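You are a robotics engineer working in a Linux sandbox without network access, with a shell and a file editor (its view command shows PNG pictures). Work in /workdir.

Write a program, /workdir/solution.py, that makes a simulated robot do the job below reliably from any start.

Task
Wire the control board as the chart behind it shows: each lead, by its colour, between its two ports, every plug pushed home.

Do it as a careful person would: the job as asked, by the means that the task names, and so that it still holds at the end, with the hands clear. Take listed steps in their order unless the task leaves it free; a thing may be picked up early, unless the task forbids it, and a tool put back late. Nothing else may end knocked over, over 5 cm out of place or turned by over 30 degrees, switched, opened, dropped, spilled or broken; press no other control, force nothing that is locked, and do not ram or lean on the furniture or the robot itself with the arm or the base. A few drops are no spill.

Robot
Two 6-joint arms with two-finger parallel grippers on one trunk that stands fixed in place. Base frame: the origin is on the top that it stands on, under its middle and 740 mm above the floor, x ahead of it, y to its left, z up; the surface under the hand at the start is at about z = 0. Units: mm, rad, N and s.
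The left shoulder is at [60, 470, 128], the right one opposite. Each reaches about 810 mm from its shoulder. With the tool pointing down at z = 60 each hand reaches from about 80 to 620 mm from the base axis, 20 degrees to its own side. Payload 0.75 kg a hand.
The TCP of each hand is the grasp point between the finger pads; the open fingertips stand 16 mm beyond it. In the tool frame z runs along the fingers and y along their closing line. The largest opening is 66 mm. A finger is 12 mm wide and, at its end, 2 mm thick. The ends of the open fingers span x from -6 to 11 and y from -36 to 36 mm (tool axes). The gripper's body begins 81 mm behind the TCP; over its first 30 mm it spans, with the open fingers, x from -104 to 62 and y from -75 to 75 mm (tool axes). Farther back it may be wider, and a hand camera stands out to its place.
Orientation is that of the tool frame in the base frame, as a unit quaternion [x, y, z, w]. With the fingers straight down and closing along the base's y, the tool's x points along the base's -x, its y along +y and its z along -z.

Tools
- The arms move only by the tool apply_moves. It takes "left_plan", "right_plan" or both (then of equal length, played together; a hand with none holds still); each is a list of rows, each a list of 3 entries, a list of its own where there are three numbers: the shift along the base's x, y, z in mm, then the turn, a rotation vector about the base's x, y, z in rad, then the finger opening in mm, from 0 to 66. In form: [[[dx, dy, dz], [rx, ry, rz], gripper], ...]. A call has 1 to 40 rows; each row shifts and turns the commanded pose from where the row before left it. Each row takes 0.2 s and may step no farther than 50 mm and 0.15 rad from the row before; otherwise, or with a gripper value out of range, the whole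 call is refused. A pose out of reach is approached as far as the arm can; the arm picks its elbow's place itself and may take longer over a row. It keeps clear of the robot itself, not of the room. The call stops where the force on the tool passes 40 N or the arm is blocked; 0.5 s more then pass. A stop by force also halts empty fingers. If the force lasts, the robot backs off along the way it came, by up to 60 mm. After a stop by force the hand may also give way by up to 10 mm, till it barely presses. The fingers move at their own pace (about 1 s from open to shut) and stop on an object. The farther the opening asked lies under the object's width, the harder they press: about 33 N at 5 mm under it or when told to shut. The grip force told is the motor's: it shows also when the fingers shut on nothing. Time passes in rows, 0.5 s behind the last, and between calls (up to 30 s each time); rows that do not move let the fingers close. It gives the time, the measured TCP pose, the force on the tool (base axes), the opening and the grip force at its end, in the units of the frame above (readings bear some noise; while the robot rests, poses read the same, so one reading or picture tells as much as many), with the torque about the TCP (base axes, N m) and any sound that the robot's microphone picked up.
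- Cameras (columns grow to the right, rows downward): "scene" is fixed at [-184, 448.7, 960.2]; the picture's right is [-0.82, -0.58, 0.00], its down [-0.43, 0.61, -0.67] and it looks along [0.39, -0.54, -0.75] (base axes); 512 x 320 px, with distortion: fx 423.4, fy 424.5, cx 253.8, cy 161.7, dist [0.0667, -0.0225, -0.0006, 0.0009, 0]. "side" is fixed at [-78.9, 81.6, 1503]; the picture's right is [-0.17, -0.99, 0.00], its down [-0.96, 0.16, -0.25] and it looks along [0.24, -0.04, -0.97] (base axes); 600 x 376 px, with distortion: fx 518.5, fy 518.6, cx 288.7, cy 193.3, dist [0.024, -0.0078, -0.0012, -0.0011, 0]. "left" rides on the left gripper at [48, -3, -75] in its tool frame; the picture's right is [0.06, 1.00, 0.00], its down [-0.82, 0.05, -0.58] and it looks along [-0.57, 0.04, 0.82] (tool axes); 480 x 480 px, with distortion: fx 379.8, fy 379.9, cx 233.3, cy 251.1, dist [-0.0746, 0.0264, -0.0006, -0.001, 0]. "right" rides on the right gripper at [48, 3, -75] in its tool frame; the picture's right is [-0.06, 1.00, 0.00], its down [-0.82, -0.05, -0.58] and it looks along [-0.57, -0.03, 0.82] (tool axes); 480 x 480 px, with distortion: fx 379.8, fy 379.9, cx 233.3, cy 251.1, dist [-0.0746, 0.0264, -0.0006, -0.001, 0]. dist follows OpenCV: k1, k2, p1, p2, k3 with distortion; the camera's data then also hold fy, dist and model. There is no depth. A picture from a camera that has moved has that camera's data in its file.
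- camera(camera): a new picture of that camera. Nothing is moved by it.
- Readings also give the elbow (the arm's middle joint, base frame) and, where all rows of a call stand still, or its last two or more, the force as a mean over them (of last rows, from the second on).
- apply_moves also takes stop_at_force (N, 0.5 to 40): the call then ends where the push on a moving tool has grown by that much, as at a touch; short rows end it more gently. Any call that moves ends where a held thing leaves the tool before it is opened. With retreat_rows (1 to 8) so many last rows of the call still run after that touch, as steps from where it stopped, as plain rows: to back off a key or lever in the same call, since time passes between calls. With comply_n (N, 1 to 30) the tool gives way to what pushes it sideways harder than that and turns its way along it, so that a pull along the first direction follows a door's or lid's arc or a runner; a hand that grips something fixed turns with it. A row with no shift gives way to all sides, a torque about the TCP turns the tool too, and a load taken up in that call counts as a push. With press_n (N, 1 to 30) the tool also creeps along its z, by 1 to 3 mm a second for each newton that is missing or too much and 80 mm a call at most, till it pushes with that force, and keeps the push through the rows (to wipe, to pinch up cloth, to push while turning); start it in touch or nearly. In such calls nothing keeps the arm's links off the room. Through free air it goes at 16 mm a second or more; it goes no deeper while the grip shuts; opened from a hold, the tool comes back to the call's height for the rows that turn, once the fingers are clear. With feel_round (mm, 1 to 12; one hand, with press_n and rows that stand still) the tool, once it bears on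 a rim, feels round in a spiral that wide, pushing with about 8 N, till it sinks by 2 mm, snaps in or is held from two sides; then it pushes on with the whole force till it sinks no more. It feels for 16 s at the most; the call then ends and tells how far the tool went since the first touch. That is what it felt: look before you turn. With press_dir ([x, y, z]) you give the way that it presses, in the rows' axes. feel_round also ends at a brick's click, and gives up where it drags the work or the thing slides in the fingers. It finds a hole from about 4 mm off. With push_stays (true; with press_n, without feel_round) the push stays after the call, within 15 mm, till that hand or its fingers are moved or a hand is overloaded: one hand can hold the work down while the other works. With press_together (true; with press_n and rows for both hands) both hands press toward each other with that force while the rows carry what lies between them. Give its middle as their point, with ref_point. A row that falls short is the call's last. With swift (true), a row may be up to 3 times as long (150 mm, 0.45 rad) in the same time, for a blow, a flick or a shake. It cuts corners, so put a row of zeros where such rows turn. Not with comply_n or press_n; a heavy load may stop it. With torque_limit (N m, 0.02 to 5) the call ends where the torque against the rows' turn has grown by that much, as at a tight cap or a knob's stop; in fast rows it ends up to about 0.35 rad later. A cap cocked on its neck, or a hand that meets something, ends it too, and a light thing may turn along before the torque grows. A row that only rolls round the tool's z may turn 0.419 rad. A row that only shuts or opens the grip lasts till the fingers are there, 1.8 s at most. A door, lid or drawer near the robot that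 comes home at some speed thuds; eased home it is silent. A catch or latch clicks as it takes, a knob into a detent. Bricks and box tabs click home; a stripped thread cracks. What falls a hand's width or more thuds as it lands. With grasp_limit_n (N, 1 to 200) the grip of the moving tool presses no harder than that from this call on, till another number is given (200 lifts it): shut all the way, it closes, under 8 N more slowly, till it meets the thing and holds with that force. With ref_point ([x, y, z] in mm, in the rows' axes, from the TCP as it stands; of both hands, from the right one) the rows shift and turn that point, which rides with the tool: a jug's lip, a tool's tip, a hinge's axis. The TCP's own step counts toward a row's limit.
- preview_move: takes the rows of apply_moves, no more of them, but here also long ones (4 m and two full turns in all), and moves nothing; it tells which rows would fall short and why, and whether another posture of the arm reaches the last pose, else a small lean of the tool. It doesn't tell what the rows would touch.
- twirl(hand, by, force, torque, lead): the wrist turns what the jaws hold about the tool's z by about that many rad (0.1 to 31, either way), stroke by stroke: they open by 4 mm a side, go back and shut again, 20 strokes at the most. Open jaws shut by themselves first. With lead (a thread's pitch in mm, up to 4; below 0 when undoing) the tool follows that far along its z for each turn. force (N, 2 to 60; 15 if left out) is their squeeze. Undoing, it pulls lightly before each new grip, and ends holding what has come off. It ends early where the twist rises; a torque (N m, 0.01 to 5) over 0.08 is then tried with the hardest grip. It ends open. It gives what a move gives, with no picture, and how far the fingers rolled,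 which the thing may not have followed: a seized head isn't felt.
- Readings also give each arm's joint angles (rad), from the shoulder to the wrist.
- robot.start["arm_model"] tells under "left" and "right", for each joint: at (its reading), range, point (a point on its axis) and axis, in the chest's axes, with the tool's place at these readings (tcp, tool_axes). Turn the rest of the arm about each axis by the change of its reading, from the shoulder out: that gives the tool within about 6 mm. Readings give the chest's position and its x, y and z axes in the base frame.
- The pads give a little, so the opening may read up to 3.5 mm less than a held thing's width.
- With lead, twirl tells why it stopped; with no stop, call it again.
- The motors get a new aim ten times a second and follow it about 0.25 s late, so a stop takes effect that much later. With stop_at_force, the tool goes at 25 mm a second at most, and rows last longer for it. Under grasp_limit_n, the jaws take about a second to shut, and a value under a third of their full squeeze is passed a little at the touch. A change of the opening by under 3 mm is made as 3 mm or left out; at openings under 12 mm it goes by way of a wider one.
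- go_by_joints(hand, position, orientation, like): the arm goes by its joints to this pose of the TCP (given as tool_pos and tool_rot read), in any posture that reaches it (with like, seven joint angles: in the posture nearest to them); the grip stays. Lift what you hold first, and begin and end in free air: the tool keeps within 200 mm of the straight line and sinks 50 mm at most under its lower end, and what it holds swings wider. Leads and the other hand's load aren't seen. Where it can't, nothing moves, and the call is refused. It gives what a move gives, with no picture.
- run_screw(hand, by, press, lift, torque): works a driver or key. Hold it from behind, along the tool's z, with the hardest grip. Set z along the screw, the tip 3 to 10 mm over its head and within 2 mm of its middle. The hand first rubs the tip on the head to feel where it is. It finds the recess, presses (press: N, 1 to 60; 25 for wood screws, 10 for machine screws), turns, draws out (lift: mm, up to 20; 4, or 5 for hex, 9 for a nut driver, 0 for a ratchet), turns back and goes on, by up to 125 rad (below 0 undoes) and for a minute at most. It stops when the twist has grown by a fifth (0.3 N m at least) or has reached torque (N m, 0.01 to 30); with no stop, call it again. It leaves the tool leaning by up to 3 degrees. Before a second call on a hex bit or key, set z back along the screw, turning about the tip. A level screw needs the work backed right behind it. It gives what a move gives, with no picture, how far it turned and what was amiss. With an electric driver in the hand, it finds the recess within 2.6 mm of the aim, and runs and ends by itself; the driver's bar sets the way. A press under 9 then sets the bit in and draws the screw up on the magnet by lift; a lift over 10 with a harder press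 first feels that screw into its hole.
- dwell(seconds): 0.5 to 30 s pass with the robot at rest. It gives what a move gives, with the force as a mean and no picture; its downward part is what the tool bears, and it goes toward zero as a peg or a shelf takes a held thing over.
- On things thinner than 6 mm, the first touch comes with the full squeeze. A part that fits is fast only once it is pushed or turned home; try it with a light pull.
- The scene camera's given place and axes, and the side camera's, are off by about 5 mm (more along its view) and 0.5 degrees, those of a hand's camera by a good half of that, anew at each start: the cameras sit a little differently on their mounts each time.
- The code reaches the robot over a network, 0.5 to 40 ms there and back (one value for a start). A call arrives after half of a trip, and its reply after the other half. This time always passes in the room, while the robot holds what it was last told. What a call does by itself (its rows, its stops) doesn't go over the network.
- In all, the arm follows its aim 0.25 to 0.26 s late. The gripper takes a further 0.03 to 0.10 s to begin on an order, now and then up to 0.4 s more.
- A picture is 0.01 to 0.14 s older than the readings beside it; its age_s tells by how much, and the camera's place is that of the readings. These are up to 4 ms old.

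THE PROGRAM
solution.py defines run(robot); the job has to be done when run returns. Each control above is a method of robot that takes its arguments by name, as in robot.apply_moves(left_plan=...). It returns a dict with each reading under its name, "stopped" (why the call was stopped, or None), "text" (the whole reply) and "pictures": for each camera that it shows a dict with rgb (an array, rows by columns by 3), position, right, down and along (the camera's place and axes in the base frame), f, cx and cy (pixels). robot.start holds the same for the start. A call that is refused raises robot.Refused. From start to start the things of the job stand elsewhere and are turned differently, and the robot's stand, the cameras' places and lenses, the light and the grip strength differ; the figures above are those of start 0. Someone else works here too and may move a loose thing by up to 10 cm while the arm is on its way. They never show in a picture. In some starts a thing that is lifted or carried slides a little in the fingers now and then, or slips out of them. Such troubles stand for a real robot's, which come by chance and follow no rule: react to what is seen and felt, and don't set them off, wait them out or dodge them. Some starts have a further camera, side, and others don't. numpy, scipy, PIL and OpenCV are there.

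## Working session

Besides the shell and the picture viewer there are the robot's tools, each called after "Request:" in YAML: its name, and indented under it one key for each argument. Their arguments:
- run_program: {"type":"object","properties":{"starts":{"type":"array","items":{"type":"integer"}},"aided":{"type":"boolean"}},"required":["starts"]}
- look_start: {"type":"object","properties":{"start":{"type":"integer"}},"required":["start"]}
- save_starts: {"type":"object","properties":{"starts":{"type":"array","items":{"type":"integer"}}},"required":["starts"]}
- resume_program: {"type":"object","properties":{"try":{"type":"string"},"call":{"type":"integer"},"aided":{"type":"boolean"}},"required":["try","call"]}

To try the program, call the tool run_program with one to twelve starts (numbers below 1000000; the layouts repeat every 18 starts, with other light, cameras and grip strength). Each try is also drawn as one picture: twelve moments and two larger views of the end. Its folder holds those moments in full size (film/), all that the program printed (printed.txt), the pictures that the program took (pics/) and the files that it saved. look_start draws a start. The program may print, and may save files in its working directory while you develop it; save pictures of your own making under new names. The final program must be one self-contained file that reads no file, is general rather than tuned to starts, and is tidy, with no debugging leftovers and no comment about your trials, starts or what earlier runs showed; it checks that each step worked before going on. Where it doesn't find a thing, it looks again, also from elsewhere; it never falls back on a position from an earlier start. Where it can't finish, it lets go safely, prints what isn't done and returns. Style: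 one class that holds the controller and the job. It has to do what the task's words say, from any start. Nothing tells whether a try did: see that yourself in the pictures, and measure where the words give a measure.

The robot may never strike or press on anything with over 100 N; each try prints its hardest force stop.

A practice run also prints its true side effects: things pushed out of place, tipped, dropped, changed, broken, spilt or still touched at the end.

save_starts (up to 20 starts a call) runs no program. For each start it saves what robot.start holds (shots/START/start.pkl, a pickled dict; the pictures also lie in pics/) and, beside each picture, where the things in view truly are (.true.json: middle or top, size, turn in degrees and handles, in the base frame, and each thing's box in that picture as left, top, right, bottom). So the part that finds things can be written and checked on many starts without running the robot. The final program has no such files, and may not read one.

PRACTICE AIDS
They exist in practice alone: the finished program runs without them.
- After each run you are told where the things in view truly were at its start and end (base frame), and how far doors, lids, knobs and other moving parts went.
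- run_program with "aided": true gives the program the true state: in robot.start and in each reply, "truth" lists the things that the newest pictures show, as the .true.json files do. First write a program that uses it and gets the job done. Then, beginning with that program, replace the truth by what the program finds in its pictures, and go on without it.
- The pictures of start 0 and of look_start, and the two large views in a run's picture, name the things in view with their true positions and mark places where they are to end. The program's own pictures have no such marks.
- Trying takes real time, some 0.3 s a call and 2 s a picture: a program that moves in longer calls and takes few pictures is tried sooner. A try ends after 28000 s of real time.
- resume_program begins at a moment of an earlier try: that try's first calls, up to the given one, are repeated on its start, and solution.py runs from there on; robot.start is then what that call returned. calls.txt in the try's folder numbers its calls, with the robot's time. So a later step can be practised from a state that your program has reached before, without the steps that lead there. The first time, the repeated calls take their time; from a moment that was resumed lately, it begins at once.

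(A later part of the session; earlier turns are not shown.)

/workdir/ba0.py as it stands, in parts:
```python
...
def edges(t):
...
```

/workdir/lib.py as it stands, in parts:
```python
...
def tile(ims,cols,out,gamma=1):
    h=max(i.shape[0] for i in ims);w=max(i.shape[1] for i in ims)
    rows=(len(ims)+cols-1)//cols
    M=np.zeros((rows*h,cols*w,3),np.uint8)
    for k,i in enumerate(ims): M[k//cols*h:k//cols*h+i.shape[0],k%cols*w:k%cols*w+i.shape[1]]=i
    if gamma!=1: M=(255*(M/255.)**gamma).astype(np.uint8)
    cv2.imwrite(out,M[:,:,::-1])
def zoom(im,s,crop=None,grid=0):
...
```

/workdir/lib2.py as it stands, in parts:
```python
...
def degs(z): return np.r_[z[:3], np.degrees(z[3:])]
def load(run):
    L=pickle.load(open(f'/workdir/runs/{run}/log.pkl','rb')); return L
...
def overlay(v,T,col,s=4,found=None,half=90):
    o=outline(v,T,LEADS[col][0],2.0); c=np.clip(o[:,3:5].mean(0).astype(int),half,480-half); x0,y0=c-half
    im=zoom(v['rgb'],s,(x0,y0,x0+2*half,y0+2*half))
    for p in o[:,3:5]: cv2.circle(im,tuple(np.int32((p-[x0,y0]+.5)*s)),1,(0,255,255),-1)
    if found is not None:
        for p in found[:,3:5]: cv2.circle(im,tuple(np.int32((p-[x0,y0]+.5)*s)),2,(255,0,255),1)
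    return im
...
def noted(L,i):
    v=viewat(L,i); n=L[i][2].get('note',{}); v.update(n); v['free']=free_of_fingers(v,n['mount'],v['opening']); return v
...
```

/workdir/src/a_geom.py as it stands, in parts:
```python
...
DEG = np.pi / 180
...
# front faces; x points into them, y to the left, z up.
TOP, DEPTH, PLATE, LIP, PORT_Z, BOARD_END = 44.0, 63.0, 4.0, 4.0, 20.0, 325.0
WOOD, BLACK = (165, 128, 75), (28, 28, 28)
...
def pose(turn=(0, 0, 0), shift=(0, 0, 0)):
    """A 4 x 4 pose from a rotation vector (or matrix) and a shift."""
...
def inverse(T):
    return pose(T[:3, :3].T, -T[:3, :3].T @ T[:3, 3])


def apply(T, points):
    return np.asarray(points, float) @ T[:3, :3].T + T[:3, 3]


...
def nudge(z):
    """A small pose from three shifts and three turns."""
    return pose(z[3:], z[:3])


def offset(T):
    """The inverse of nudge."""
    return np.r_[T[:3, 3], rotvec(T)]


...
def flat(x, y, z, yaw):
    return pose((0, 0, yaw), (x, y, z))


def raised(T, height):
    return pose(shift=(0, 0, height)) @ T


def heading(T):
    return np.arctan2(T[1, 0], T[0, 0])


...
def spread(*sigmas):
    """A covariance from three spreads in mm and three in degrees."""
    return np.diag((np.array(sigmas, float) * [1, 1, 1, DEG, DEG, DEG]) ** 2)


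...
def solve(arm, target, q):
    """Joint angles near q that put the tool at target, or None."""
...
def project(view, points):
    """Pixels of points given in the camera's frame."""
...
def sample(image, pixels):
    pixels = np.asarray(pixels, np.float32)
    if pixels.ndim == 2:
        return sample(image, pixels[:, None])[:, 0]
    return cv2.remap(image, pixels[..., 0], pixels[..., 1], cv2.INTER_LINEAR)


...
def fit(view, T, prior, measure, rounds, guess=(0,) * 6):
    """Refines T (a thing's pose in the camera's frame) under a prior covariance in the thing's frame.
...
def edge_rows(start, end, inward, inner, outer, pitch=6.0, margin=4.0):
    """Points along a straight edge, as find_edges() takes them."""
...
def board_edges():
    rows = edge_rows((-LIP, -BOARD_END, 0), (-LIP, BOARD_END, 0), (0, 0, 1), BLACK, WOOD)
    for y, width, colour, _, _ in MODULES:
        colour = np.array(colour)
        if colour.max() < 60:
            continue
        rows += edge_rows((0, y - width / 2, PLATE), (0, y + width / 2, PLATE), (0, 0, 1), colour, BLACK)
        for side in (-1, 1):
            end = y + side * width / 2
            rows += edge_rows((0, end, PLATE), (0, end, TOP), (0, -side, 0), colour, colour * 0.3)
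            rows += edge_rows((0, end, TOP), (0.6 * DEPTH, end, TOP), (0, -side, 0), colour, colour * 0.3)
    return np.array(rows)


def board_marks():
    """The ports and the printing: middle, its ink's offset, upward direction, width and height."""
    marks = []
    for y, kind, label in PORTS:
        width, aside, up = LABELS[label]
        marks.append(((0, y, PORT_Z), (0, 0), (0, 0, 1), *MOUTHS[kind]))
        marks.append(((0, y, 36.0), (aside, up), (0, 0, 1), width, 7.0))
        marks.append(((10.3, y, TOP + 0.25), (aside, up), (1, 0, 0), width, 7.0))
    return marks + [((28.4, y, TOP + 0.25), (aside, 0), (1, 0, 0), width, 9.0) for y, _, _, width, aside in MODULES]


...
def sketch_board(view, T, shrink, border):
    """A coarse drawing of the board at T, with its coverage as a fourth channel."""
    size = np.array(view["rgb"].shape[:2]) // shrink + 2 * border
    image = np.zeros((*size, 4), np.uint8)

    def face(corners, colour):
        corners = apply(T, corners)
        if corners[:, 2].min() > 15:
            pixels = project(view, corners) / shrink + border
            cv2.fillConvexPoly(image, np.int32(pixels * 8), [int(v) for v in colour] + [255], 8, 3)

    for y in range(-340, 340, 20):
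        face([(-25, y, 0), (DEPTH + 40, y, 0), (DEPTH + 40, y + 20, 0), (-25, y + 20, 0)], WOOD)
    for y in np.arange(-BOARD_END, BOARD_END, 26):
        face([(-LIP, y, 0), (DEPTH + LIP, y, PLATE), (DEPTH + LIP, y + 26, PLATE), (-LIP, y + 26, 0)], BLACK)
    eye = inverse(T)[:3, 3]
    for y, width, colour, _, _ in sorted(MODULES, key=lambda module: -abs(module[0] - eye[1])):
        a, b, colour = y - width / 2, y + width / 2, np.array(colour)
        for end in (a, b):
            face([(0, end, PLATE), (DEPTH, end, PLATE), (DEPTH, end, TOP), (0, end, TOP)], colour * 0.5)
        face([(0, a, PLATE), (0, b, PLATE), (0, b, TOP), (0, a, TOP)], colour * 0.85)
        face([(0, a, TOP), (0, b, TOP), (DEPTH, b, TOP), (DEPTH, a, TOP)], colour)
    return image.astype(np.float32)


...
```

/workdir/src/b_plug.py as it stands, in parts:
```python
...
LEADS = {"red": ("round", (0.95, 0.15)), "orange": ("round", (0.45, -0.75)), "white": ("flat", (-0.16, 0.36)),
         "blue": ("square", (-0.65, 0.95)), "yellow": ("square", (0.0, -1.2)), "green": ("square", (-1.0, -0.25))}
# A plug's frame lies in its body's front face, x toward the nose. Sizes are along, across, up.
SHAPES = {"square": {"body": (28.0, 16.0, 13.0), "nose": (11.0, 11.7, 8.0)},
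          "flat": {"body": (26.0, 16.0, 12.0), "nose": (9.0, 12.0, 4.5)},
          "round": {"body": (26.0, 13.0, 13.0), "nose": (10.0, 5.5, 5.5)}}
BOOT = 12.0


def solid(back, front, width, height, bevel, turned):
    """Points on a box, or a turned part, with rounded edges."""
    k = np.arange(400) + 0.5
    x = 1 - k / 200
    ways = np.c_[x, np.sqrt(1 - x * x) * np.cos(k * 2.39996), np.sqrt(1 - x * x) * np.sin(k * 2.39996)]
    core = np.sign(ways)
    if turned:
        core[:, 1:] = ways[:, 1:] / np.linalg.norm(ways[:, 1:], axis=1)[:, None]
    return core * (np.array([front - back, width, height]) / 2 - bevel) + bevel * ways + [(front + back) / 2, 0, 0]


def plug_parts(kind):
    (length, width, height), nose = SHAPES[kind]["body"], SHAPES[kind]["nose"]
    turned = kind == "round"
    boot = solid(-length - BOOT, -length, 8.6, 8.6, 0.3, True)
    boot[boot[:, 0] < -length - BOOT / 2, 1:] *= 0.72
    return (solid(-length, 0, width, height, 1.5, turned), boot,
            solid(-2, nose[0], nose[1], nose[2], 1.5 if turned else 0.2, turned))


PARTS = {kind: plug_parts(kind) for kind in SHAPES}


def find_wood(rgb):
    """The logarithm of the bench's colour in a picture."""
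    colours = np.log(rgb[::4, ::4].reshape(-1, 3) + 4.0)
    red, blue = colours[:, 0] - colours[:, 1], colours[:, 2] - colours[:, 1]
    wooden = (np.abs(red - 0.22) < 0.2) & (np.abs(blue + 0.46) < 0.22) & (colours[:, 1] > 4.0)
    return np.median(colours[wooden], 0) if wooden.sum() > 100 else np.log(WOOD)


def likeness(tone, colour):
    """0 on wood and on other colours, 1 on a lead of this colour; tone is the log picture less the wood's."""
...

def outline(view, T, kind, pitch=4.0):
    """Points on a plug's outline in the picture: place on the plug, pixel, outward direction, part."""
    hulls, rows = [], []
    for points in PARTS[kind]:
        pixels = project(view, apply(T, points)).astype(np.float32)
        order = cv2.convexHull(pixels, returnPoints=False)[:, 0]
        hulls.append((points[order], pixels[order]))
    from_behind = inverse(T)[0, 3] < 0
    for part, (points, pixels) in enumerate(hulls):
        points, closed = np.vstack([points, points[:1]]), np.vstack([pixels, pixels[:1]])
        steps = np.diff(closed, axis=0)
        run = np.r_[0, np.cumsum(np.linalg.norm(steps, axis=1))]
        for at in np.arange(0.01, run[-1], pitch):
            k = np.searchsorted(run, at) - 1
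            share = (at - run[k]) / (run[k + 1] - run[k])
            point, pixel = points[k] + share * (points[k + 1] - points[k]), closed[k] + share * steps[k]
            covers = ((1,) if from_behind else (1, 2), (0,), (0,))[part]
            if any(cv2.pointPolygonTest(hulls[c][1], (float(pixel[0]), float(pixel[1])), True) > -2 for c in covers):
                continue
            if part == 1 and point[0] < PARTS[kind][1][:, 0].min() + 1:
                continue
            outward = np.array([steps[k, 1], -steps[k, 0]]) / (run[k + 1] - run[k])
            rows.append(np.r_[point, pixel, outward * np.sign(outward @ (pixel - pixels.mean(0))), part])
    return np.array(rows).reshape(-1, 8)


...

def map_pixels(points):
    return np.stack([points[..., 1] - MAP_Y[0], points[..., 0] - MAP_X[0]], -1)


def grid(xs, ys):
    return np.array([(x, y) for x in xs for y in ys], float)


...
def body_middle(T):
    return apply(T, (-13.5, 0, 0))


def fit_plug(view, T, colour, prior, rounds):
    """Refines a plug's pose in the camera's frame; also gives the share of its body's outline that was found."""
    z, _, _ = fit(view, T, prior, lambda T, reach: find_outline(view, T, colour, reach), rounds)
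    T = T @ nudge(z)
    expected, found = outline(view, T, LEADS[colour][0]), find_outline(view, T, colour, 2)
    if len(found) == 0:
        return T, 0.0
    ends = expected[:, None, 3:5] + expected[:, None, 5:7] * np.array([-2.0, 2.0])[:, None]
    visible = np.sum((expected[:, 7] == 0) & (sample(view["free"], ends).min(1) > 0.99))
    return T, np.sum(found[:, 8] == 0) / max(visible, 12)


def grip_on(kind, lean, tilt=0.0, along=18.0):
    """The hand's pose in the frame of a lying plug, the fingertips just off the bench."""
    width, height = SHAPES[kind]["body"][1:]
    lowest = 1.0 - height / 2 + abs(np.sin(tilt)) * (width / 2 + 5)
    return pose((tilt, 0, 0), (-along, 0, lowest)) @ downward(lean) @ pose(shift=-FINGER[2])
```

View /workdir/v/a.png

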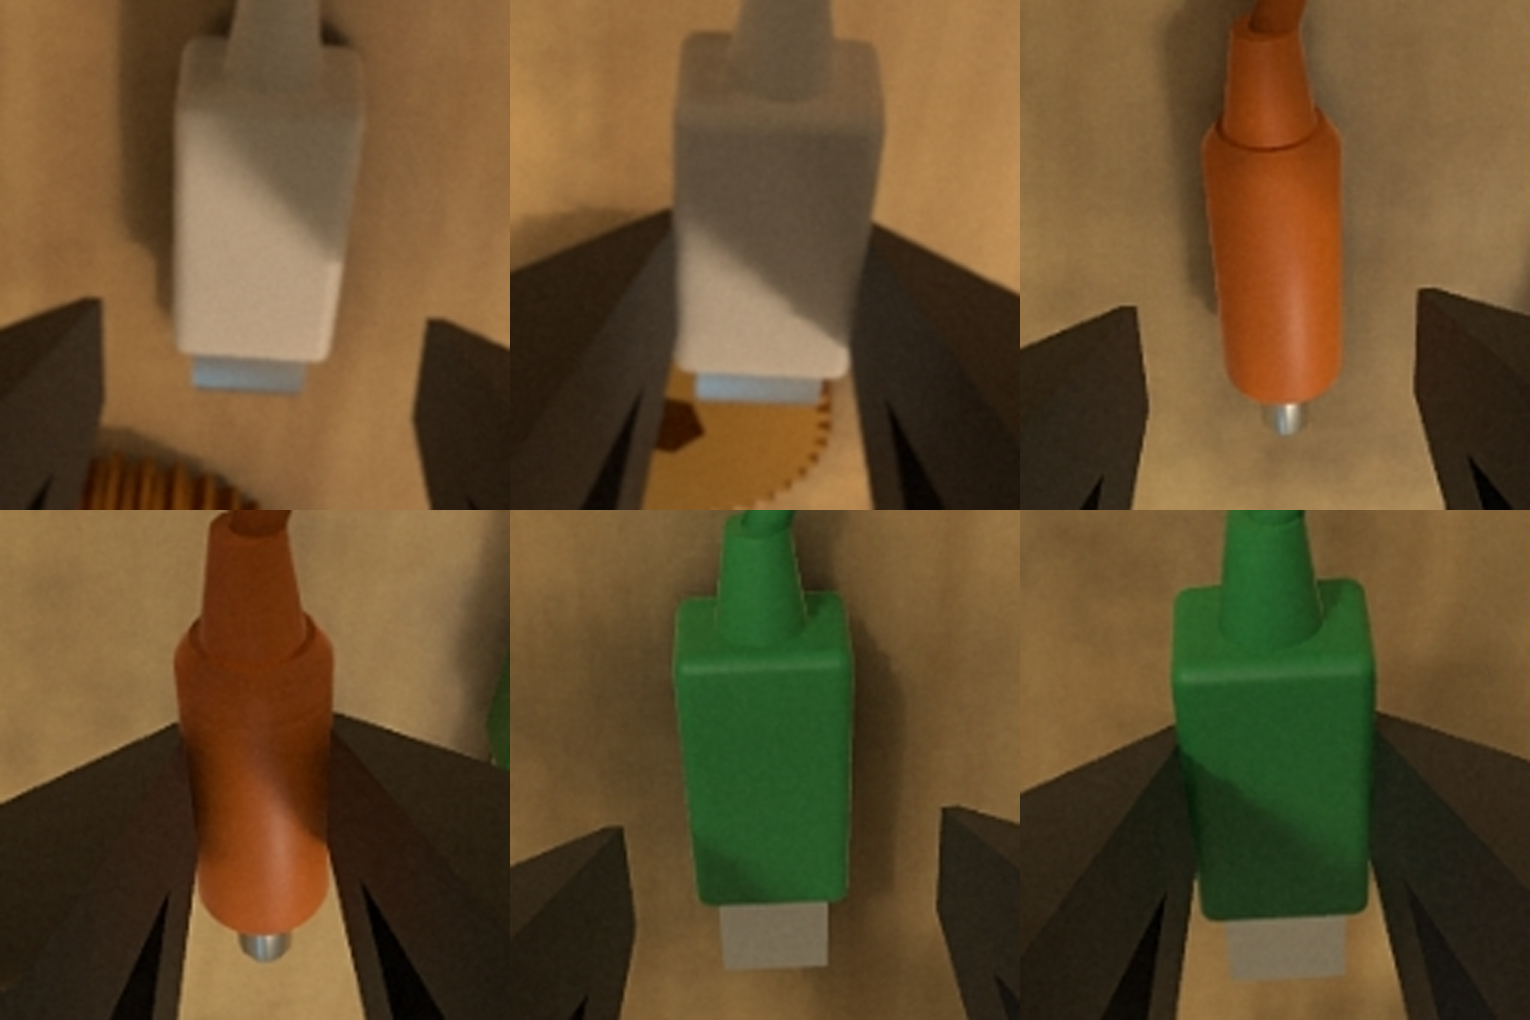

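```bash
cd /workdir && python3 - <<'E'
import re
a=open('src/a_geom.py').read()
a=a.replace("TOP, DEPTH, PLATE, LIP, PORT_Z, BOARD_END = 44.0, 63.0, 4.0, 4.0, 20.0, 325.0","TOP, DEPTH, FEET, PLATE, LIP, PORT_Z, BOARD_END = 48.0, 63.0, 4.0, 8.0, 4.0, 24.0, 325.0")
a=a.replace("edge_rows((-LIP, -BOARD_END, 0), (-LIP, BOARD_END, 0),","edge_rows((-LIP, -BOARD_END, FEET), (-LIP, BOARD_END, FEET),")
a=a.replace("((0, y, 36.0)","((0, y, 40.0)")
a=a.replace("face([(-LIP, y, 0), (DEPTH + LIP, y, PLATE), (DEPTH + LIP, y + 26, PLATE), (-LIP, y + 26, 0)], BLACK)","face([(-LIP, y, FEET), (DEPTH + LIP, y, PLATE), (DEPTH + LIP, y + 26, PLATE), (-LIP, y + 26, FEET)], BLACK)")
open('src/a_geom.py','w').write(a)
b=open('src/b_plug.py').read()
i=b.index("def outline("); j=b.index("def map_pixels")
new='''def shade(view, colour):
    """A picture of how much each pixel has of a lead's colour, light or shaded."""
    if colour not in view:
        tone = view["tone"]
        if colour == "white":
            bluer = tone[..., 2] - tone[..., 0]
            view[colour] = np.clip(bluer * 3.5, -0.3, 1.3) * np.clip((tone[..., 1] + 1.4) * 3, 0, 1)
        else:
            view[colour] = likeness(tone, colour).astype(np.float32)
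    return view[colour]


def outline(view, T, kind, pitch=4.0):
    """Points on a plug's outline in the picture: place on the plug, pixel, outward direction and part.

    The parts are 0 the body, 1 the boot, 2 the nose and 3 the body's edge before the nose.
    """
    hulls, rows = [], []
    for points in PARTS[kind]:
        pixels = project(view, apply(T, points)).astype(np.float32)
        order = cv2.convexHull(pixels, returnPoints=False)[:, 0]
        hulls.append((points[order], pixels[order]))

    def inside(part, pixel):
        return cv2.pointPolygonTest(hulls[part][1], (float(pixel[0]), float(pixel[1])), True) > -2

    from_behind = inverse(T)[0, 3] < 0
    for part, (points, pixels) in enumerate(hulls):
        points, closed = np.vstack([points, points[:1]]), np.vstack([pixels, pixels[:1]])
        steps = np.diff(closed, axis=0)
        run = np.r_[0, np.cumsum(np.linalg.norm(steps, axis=1))]
        for at in np.arange(0.01, run[-1], pitch):
            k = np.searchsorted(run, at) - 1
            share = (at - run[k]) / (run[k + 1] - run[k])
            point, pixel = points[k] + share * (points[k + 1] - points[k]), closed[k] + share * steps[k]
            at_nose = part == 0 and inside(2, pixel)
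            if inside(1 if part == 0 else 0, pixel) or (at_nose and not from_behind):
                continue
            if part == 1 and point[0] < PARTS[kind][1][:, 0].min() + 1:
                continue
            outward = np.array([steps[k, 1], -steps[k, 0]]) / (run[k + 1] - run[k])
            rows.append(np.r_[point, pixel, outward * np.sign(outward @ (pixel - pixels.mean(0))), 3 if at_nose else part])
    return np.array(rows).reshape(-1, 8)


def by_contrast(rows, colour):
    """The points of an outline that show by their contrast alone, not by the lead's colour."""
    return (rows[:, 7] == 2) | ((rows[:, 7] == 3) & (colour == "white"))


def find_outline(view, T, colour, reach):
    """Looks across a plug's outline for the end of its colour; rows as fit() takes them, and the part."""
    rows = outline(view, T, LEADS[colour][0])
    if len(rows) == 0:
        return rows
    points, outward, plain = rows[:, :3], rows[:, 5:7], by_contrast(rows, colour)
    pixels = project(view, apply(T, points))
    ticks = np.arange(-reach - 4, reach + 4.1, 0.5)
    line = pixels[:, None] + outward[:, None] * ticks[None, :, None]
    like, root = sample(shade(view, colour), line), sample(view["root"], line)
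    free = sample(view["free"], line) > 0.99
    slope = np.linalg.norm(root[:, 6:-2] - root[:, 2:-6], axis=-1)
    fall = np.where(plain[:, None], np.minimum(slope * 0.6, 0.7), like[:, :-8] - like[:, 8:]) * (free[:, :-8] & free[:, 8:])
    best = (fall * slope)[:, 4:-4].argmax(1) + 4
    each = np.arange(len(rows))
    around = best[:, None] + np.arange(-3, 4)
    weight = slope[each[:, None], around]
    weight = np.maximum(weight - 0.6 * weight.max(1, keepdims=True), 0) + 1e-6
    place = np.sum(weight * ticks[around + 4], 1) / weight.sum(1)
    good = (fall[each, best] > 0.35) & (np.abs(place) < reach)
    sigma = (0.5 + reach / 4) * np.where(rows[:, 7] == 2, 2.0, 1.0)
    return np.c_[points, pixels + outward * place[:, None], outward, sigma, rows[:, 7]][good]


def search_plug(view, T, colour, turns, shifts):
    """Tries turns about the body's middle and shifts of a plug's pose T; gives the best pose and its score."""
    like, best = shade(view, colour), (-1.0, T)
    for turn in turns:
        turned = pose(shift=MIDDLE) @ pose(turn) @ pose(shift=-MIDDLE)
        rows = outline(view, T @ turned, LEADS[colour][0], 5.0)
        if len(rows) == 0:
            continue
        pixels = project(view, apply(T, apply(turned, rows[:, :3]) + shifts[:, None]))
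        inner, outer = pixels - 2.5 * rows[:, 5:7], pixels + 2.5 * rows[:, 5:7]
        contrast = np.linalg.norm(sample(view["root"], inner) - sample(view["root"], outer), axis=-1)
        fall = np.where(by_contrast(rows, colour), np.minimum(contrast * 0.3, 0.5), sample(like, inner) - sample(like, outer))
        free = np.minimum(sample(view["free"], inner), sample(view["free"], outer)) > 0.99
        score = np.sum(np.clip(fall, -0.3, 0.8) * free, 1) / (free.sum(1) + 0.15 * len(rows))
        if score.max() > best[0]:
            best = (score.max(), T @ pose(shift=shifts[score.argmax()]) @ turned)
    return best[::-1]


'''
b=b[:i]+new+b[j:]
b=b.replace('BOOT = 12.0\n','BOOT, MIDDLE = 12.0, np.array([-13.5, 0.0, 0.0])\n').replace("return apply(T, (-13.5, 0, 0))","return apply(T, MIDDLE)")
b=b.replace('''def grid(xs, ys):
    return np.array([(x, y) for x in xs for y in ys], float)''','''def grid(*axes):
    return np.stack(np.meshgrid(*axes, indexing="ij"), -1).reshape(-1, len(axes)).astype(float)''')
i=b.index("def fit_plug"); j=b.index("def grip_on")
b=b[:i]+'''def fit_plug(view, T, colour, prior, guess):
    """Refines a plug's pose in the camera's frame from a guess, T being the expected pose.

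    Also gives the share of its body's outline that was found.
    """
    z = fit(view, T, prior, lambda T, reach: find_outline(view, T, colour, reach), (5, 3, 2), offset(inverse(T) @ guess))[0]
    T = T @ nudge(z)
    expected, found = outline(view, T, LEADS[colour][0]), find_outline(view, T, colour, 1.5)
    if len(found) == 0:
        return T, 0.0
    ends = expected[:, None, 3:5] + expected[:, None, 5:7] * np.array([-2.0, 2.0])[:, None]
    visible = np.sum((expected[:, 7] % 3 == 0) & (sample(view["free"], ends).min(1) > 0.99))
    return T, np.sum(found[:, 8] % 3 == 0) / max(visible, 12)


'''+b[j:]
open('src/b_plug.py','w').write(b)
E
cat > t_dims.py <<'E'
from lib2 import *
import time
V=[]
for run in ('008_start2','008_start7'):
    L=load(run)
    for i,e in enumerate(L):
        n=e[2].get('note',{})
        if n.get('stage') in ('hover','up16','up0','held','carried') and 'plug' in n:
            v=noted(L,i); v['id']=(run[-1],i); v['eye']=raised(v['eye'],4); V.append(v)
def start(v):
    T=v['plug']; col=v['col']
    if v['stage'] in ('held','carried'):
        return search_plug(v,T,col,grid([0],np.arange(-8,9,4)*DEG,[0]),grid(np.arange(-6,6.1,.7),[0],np.arange(-4,4.1,1)))
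    return search_plug(v,T,col,grid([0],[0],np.arange(-6,7,3)*DEG),grid(np.arange(-7,7.1,.7),np.arange(-2,2.1,.7),[0]))
if __name__=='__main__':
    ims=[]
    for v in V:
        t=time.time(); g,s=start(v); T,q=fit_plug(v,g,v['col'],spread(5,5,5,3,6,5),g); v['plug']=T
        W=v['eye']@T; f=find_outline(v,T,v['col'],2); r=np.sum((f[:,3:5]-project(v,apply(T,f[:,:3])))*f[:,5:7],1)
        print(v['id'],v['col'][:3],v['stage'],'%.2f %.2f'%(s,q),'z %.1f pitch %.1f'%(body_middle(W)[2]-SHAPES[LEADS[v['col']][0]]['body'][2]/2,-np.degrees(np.arcsin(W[2,0]))),np.array([r[f[:,8]==k].mean() if (f[:,8]==k).any() else 9 for k in range(4)]).round(1),'%.2f'%r.std()) if v['stage'] in('up16','up0') else 0
        if v['col']=='white' and v['id'][0]=='2' or v['id'] in (('2',114),('2',121),('2',181),('2',188)): ims.append(overlay(v,T,v['col'],2,f,95))
    tile(ims[:12]+ims[-0:0],4,'v/a.png')
E
python3 t_dims.py
```

```text
('2', 47) whi up16 0.55 0.88 z 0.2 pitch 5.4 [-0.1  0.5 -0.3  0.3] 0.58
('2', 51) whi up0 0.52 0.77 z -0.5 pitch -2.2 [ 0.  -1.2  0.1  9. ] 0.72
('2', 80) whi up16 0.51 0.88 z 0.4 pitch 3.1 [ 0.1 -0.3 -0.3  0.2] 0.56
('2', 84) whi up0 0.53 0.78 z -0.5 pitch 3.0 [ 0.1 -0.2 -0.4  0.3] 0.65
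('2', 114) ora up16 0.59 0.92 z -3.1 pitch -8.6 [-0.2 -0.2  0.3  0.9] 0.66
('2', 118) ora up0 0.54 0.91 z -1.9 pitch -8.5 [-0.3  0.1  9.   1.1] 0.67
('2', 148) ora up16 0.59 0.83 z 0.4 pitch 0.7 [-0.4  0.2 -0.5  0.7] 0.78
('2', 152) ora up0 0.53 0.71 z -1.5 pitch -1.7 [-0.1 -0.3 -0.2  9. ] 0.80
('2', 181) gre up16 0.63 1.00 z 0.1 pitch -2.4 [-0.  -1.1 -0.1  0.4] 0.54
('2', 185) gre up0 0.63 1.00 z 0.2 pitch -2.7 [-0.2 -1.  -0.3  0.5] 0.56
('2', 221) red up16 0.56 0.92 z -6.2 pitch 0.6 [-0.3  0.5 -0.8  0.2] 0.65
('2', 223) red up0 0.46 0.76 z -3.1 pitch -5.8 [-0.4  0.2 -0.6  0.6] 0.79
('2', 251) red up16 0.62 0.69 z -1.5 pitch -8.1 [-0.4  0.2  0.1  0.6] 0.96
('2', 255) red up0 0.55 0.77 z -0.8 pitch -5.6 [-0.1 -0.1 -0.1  0.5] 0.79
('7', 45) whi up16 0.56 0.81 z 1.6 pitch 5.5 [-0.   0.1 -0.4  0.4] 0.57
('7', 48) whi up0 0.57 0.87 z 1.4 pitch -12.3 [-0.1 -1.3 -1.   0.5] 0.90
('7', 77) whi up16 0.53 0.84 z 0.8 pitch 4.3 [ 0.  -0.1 -0.1  0.2] 0.37
('7', 81) whi up0 0.51 0.84 z -0.0 pitch 3.9 [-0.   0.  -0.3  0.2] 0.46
```

View /workdir/v/a.png

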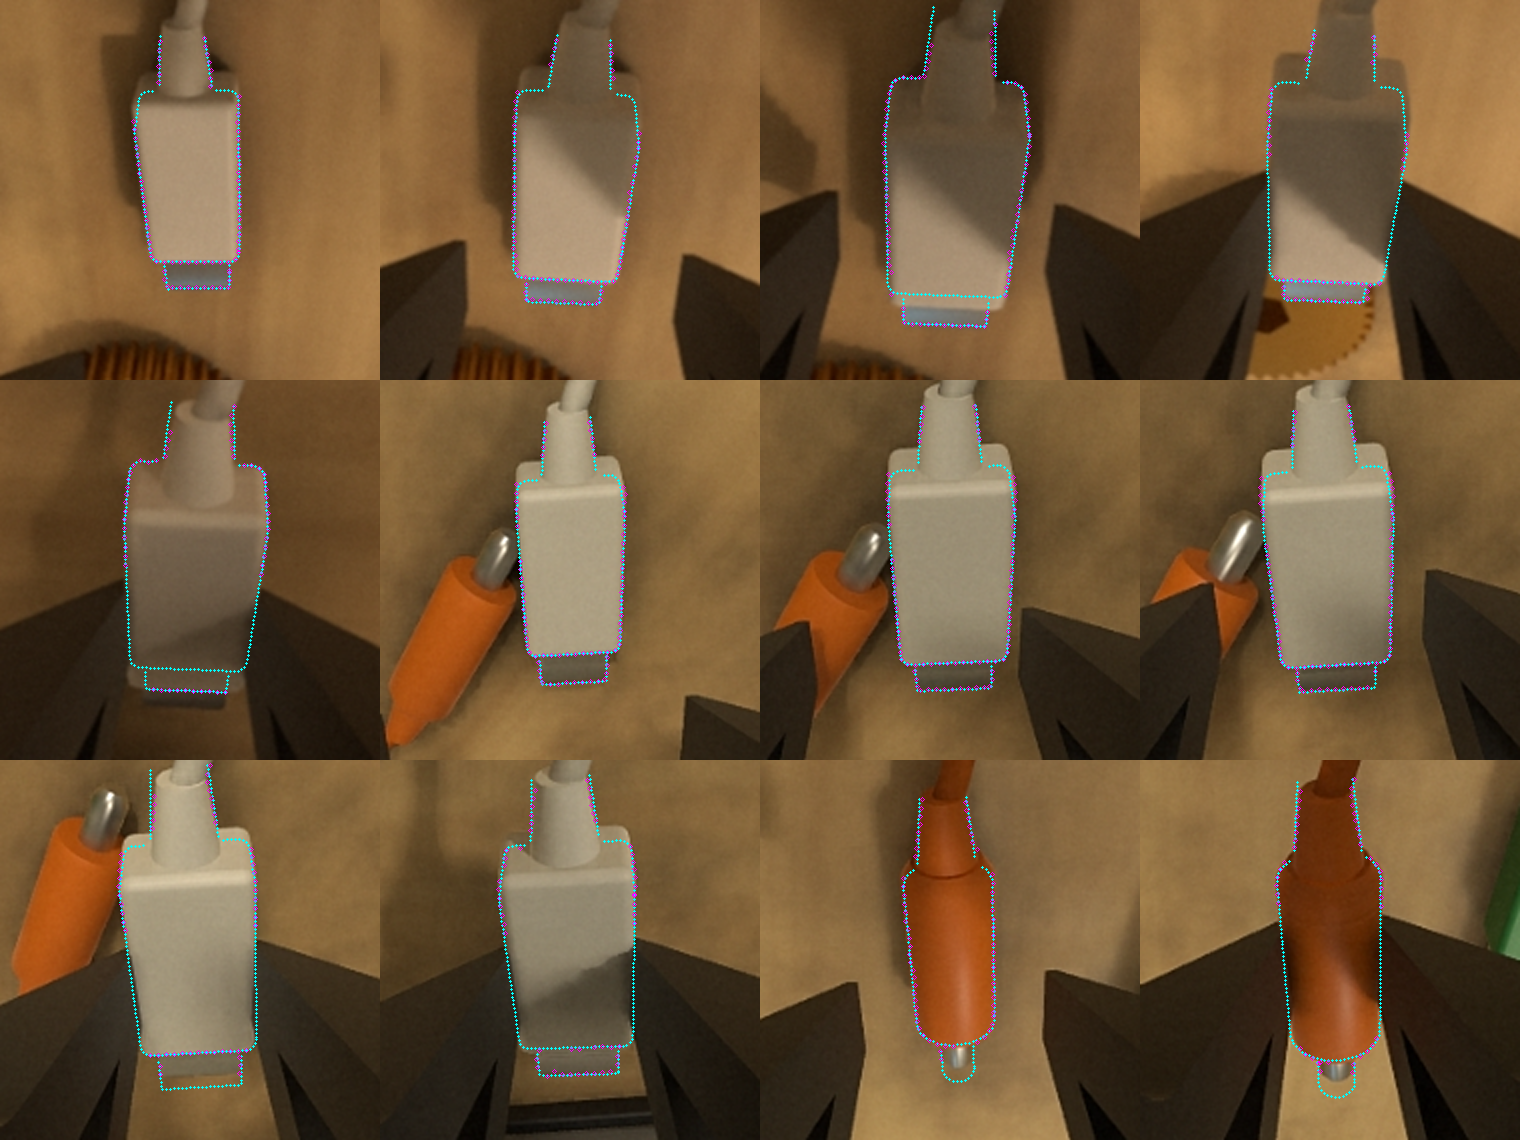

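```bash
cd /workdir && cat > t_dims2.py <<'E'
from t_dims import *
def put(v,T,pts,im,x0,y0,s,c):
    for p in project(v,apply(T,pts)): cv2.circle(im,tuple(np.int32((p-[x0,y0]+.5)*s)),1,c,-1)
ims=[]
for id_ in (('2',80),('2',114),('2',181),('2',251)):
    v=[v for v in V if v['id']==id_][0]; col=v['col']; kind=LEADS[col][0]; L,W,H=SHAPES[kind]['body']
    P=v['eye']@v['plug']; T=inverse(v['eye'])@flat(*P[:2,3],H/2,heading(P))
    # slide along the ray to bench height
    e=v['eye'][:3,3]; k=(e[2]-H/2)/(e[2]-P[2,3]); T=inverse(v['eye'])@flat(*(e+k*(P[:3,3]-e)),heading(P))
    g,s=search_plug(v,T,col,grid([0],[0],[0]),grid(np.arange(-3,3.1,.5),np.arange(-1,1.1,.5),[0]))
    o=outline(v,g,kind); c=o[:,3:5].mean(0).astype(int); x0,y0=c[0]-45,c[1]-100; S=4
    im=zoom(v['rgb'],S,(x0,y0,x0+90,y0+185)); im=(255*(im/255.)**.7).astype(np.uint8)
    z,_,_=fit(v,g,spread(5,5,.01,.01,.01,5),lambda T,r:(lambda f:f[(f[:,0]>-20)&(f[:,8]!=2)])(find_outline(v,T,col,r)),(5,3,2)); T=g@nudge(z)
    for x in range(-42,13,2):
        c=(255,0,255) if x%10==0 else (0,255,255)
        if kind=='round':
            a=np.linspace(0,np.pi,9); r=6.5 if -30<x<=0 else 3.5 if x<0 else 2.75
            if x%10==0 or x<-20 and x%4==0: put(v,T,np.c_[np.full(9,x),r*np.cos(a),r*np.sin(a)],im,x0,y0,S,c)
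            put(v,T,[(x,r+1.5,0),(x,-r-1.5,0)],im,x0,y0,S,c)
        else:
            if -32<=x<=0: put(v,T,[(x,W/2+1,-H/2),(x,W/2-3,H/2)],im,x0,y0,S,c)
            if x<-26: put(v,T,[(x,0,3),(x,-5,0)],im,x0,y0,S,c)
            if x>0: put(v,T,[(x,0,SHAPES[kind]['nose'][2]/2)],im,x0,y0,S,c)
    ims.append(im)
tile(ims,4,'v/a.png')
E
python3 t_dims2.py
```

```text
(no output)
```

View /workdir/v/a.png

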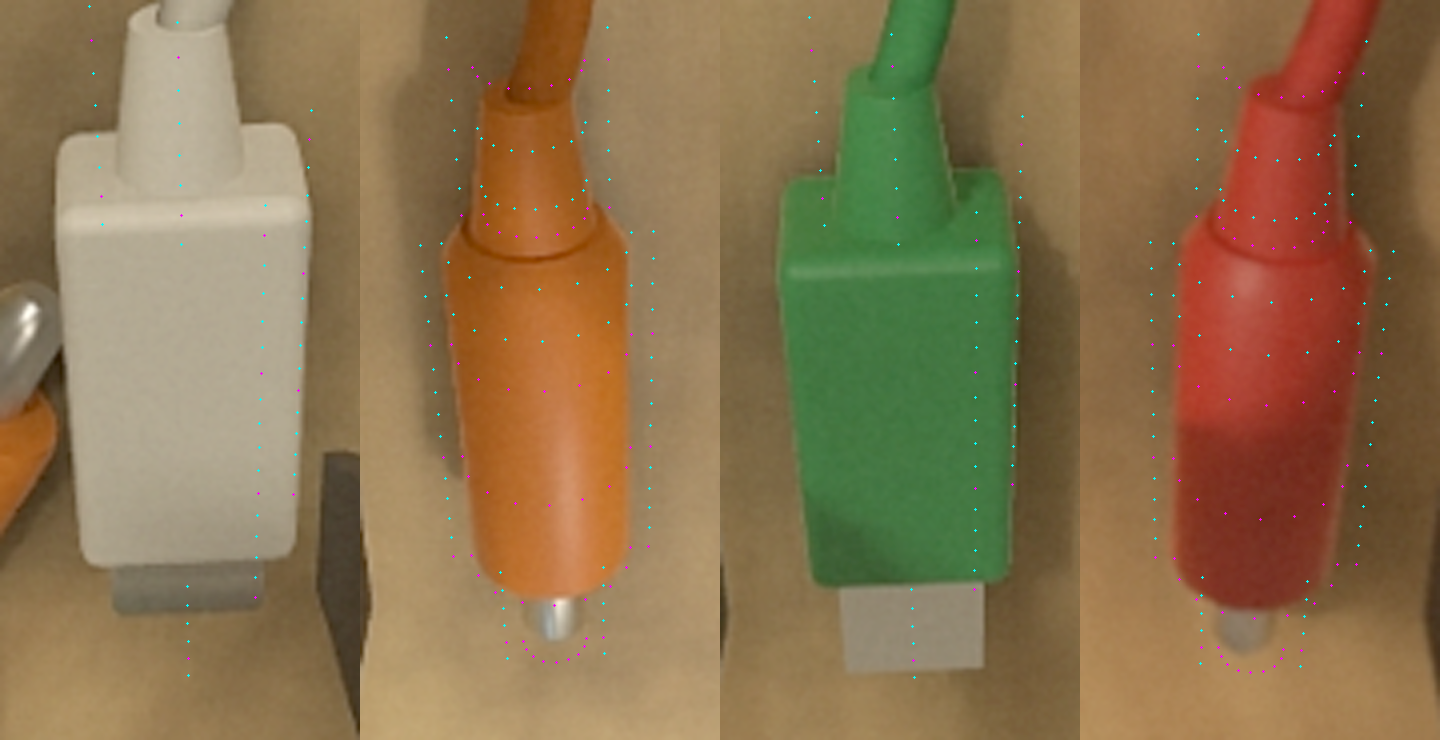

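```bash
cd /workdir && python3 - <<'E'
b=open('src/b_plug.py').read()
i=b.index("# A plug's frame lies"); j=b.index("def find_wood")
b=b[:i]+'''# A plug's frame lies in its body's front face, x toward the nose. Sizes are along, across, up.
BODY, BOOT, MIDDLE = 28.0, 12.0, np.array([-14.0, 0.0, 0.0])
SHAPES = {"square": {"body": (BODY, 16.0, 13.0), "nose": (11.0, 11.7, 8.0)},
          "flat": {"body": (BODY, 16.0, 12.0), "nose": (7.0, 12.0, 4.5)},
          "round": {"body": (BODY, 13.0, 13.0), "nose": (8.0, 5.5, 5.5)}}


def rounded_box(back, front, width, height, bevel):
    """Points on a box with rounded edges."""
    k = np.arange(400) + 0.5
    x = 1 - k / 200
    ways = np.c_[x, np.sqrt(1 - x * x) * np.cos(k * 2.39996), np.sqrt(1 - x * x) * np.sin(k * 2.39996)]
    return np.sign(ways) * (np.array([front - back, width, height]) / 2 - bevel) + bevel * ways + [(front + back) / 2, 0, 0]


def turned(*profile):
    """Points on a turned part, from places along it and the radii there."""
    return np.array([(x, r * np.cos(a), r * np.sin(a)) for x, r in profile for a in np.arange(0, 360, 7.5) * DEG])


def plug_parts(kind):
    """The body, the boot and the nose."""
    (_, width, height), nose = SHAPES[kind]["body"], SHAPES[kind]["nose"]
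    boot = turned((-BODY - BOOT, 2.9), (-BODY, 4.3))
    if kind == "round":
        return (turned((-BODY, 5.0), (3 - BODY, 6.5), (-1, 6.5), (0, 5.5)), boot,
                turned((-2, 2.75), (nose[0] - 1.5, 2.75), (nose[0] - 0.5, 2.2), (nose[0], 1.4)))
    return rounded_box(-BODY, 0, width, height, 1.5), boot, rounded_box(-2, *nose, 0.3)


PARTS = {kind: plug_parts(kind) for kind in SHAPES}


'''+b[j:]
b=b.replace('''        turned = pose(shift=MIDDLE) @ pose(turn) @ pose(shift=-MIDDLE)
        rows = outline(view, T @ turned,''','''        swung = pose(shift=MIDDLE) @ pose(turn) @ pose(shift=-MIDDLE)
        rows = outline(view, T @ swung,''').replace("apply(turned, rows","apply(swung, rows").replace("]) @ turned)","]) @ swung)")
open('src/b_plug.py','w').write(b)
E
python3 t_dims.py
```

```text
('2', 47) whi up16 0.59 0.90 z -0.4 pitch -3.2 [ 0.  -0.8 -0.2  0.3] 0.63
('2', 51) whi up0 0.60 0.91 z -0.2 pitch -2.6 [-0.1 -0.9 -0.4  0.4] 0.65
('2', 80) whi up16 0.57 1.05 z -0.2 pitch -6.2 [ 0.  -1.  -0.1  0.2] 0.56
('2', 84) whi up0 0.58 0.97 z -1.0 pitch -5.9 [-0.  -1.  -0.3  0.3] 0.57
('2', 114) ora up16 0.62 0.93 z -3.9 pitch -9.1 [ 0.  -0.5 -0.2  1. ] 0.74
('2', 118) ora up0 0.57 0.90 z -2.4 pitch -6.3 [-0.1 -0.  -0.9  1.4] 0.69
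('2', 148) ora up16 0.59 0.82 z -0.3 pitch -3.7 [-0.1 -0.3 -0.3  0.5] 0.77
('2', 152) ora up0 0.52 0.68 z -1.8 pitch -2.9 [ 0.  -0.4 -0.5  9. ] 0.80
('2', 181) gre up16 0.64 0.99 z 0.0 pitch -2.5 [-0.  -1.1 -0.   0.3] 0.54
('2', 185) gre up0 0.63 1.00 z 0.1 pitch -2.8 [-0.1 -1.  -0.2  0.5] 0.60
('2', 221) red up16 0.57 0.90 z -7.2 pitch -1.9 [-0.1  0.4  0.6  0.1] 0.48
('2', 223) red up0 0.45 0.82 z -3.9 pitch -3.4 [-0.3  0.2  0.1  0.5] 0.75
('2', 251) red up16 0.63 0.75 z -2.1 pitch -7.6 [-0.2 -0.2 -0.7  0.6] 0.91
('2', 255) red up0 0.57 0.80 z -1.1 pitch -4.4 [-0.1 -0.4 -0.   0.7] 0.79
('7', 45) whi up16 0.60 0.97 z 0.8 pitch -2.4 [ 0.  -0.8 -0.1  0.3] 0.45
('7', 48) whi up0 0.61 0.97 z 0.4 pitch -2.2 [ 0.  -1.  -0.   0.2] 0.50
('7', 77) whi up16 0.57 0.89 z 0.2 pitch -4.3 [ 0.1 -1.  -0.   0.1] 0.56
('7', 81) whi up0 0.55 0.89 z -0.6 pitch -3.8 [ 0.1 -0.9  0.   0.1] 0.54
```

View /workdir/v/a.png

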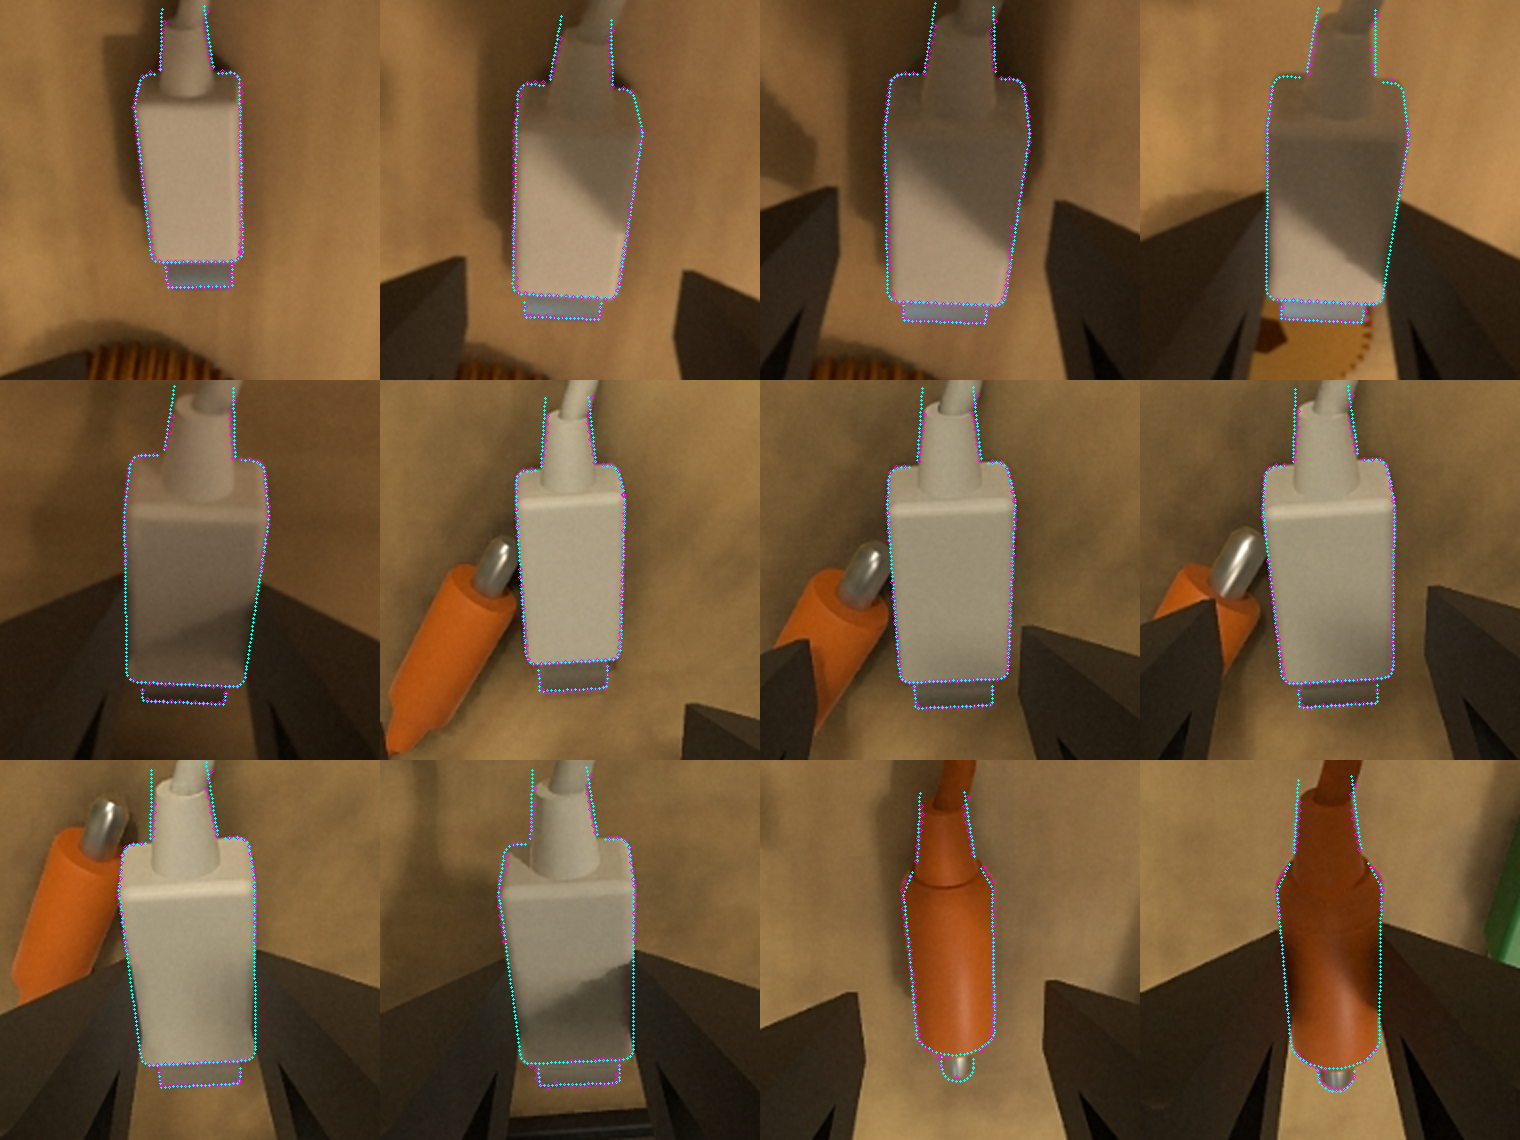

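```bash
cd /workdir && cat > t_dims3.py <<'E'
from t_dims import *
from scipy.optimize import least_squares
def parts(kind,p):
    L,b,r0,r1,n,w,c,r2=p; _,W,H=SHAPES[kind]['body']; nose=SHAPES[kind]['nose']
    boot=turned((-L-10,r1),(-L,r0))
    if kind=='round': return (turned((-L,r2),(c-L,6.5+w),(-b,6.5+w),(0,6.5+w-b)),boot,turned((-2,2.75),(n-1.5,2.75),(n-.5,2.2),(n,1.4)))
    return rounded_box(-L,0,W+2*w,H+2*w,b),boot,rounded_box(-2,n,*nose[1:],.3)
for kind,p0 in (('flat',[28,1.5,4.1,3,7,0,0,0]),('square',[28,1.5,4.1,3,11,0,0,0]),('round',[28,1,4.1,3,8,0,3,5])):
    S=[v for v in V if LEADS[v['col']][0]==kind and v['stage'] in('hover','up16','up0') and v['id'] not in (('2',84),('7',48))]
    p=np.array(p0,float); H=SHAPES[kind]['body'][2]
    for v in S:
        P=v['eye']@v['plug']; e=v['eye'][:3,3]; k=(e[2]-H/2)/(e[2]-P[2,3]); T=inverse(v['eye'])@flat(*(e+k*(P[:3,3]-e)),heading(P))
        v['T0']=search_plug(v,T,v['col'],grid([0],[0],np.arange(-6,7,3)*DEG),grid(np.arange(-5,5.1,.5),np.arange(-2,2.1,.5),[0]))[0]; v['T']=v['T0']
    for it in range(4):
        G['PARTS'][kind]=parts(kind,p); A=np.zeros((8,8)); bb=np.zeros(8); rs=[]; zs=[]
        for v in S:
            pr=spread(5,5,.7,.4,.4,5); v['T'],q=fit_plug(v,v['T0'],v['col'],pr,v['T']); f=find_outline(v,v['T'],v['col'],3); zs.append(degs(offset(inverse(v['T0'])@v['T']))[[2,4]])
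            def res(p,z):
                hs=[cv2.convexHull(project(v,apply(v['T']@nudge(z),x)).astype(np.float32)) for x in parts(kind,p)]
                return np.array([cv2.pointPolygonTest(hs[int(r[8])%3],(float(r[3]),float(r[4])),True) for r in f])
            r=res(p,np.zeros(6)); st=np.r_[[.1]*3,[.003]*3]
            J=np.array([(res(p+.1*e,np.zeros(6))-r)/.1 for e in np.eye(8)]+[(res(p,s*e)-r)/s for s,e in zip(st,np.eye(6))]).T
            w=1/(1+(r/1.)**2); N=J.T@(J*w[:,None]); g=J.T@(r*w); K=np.linalg.inv(pr); N[8:,8:]+=K; g[8:]+=K@offset(inverse(v['T0'])@v['T'])
            X=N[:8,8:]@np.linalg.inv(N[8:,8:]); A+=N[:8,:8]-X@N[8:,:8]; bb+=g[:8]-X@g[8:]; rs.append(r)
        p=p-np.linalg.solve(A+np.eye(8)*.5,bb)
    print(kind,p,np.sqrt(np.diag(np.linalg.inv(A+np.eye(8)*.5))),'rms %.2f'%np.median(np.abs(np.concatenate(rs))),np.mean(zs,0),len(S))
E
python3 t_dims3.py
```

```text
flat [29.1   1.84  4.27  2.66  7.52  0.03  0.    0.  ] [0.15 0.12 0.08 0.06 0.1  0.02 1.41 1.41] rms 0.14 [-0.01  0.01] 10
square [29.24  1.87  4.24  2.48 11.1  -0.07  0.    0.  ] [0.27 0.23 0.17 0.12 0.19 0.05 1.41 1.41] rms 0.19 [0.17 0.03] 3
round [28.81  1.07  4.38  2.7   8.16 -0.26  1.57  5.31] [0.46 0.39 0.11 0.09 0.38 0.02 0.43 0.3 ] rms 0.37 [0.02 0.03] 12
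```

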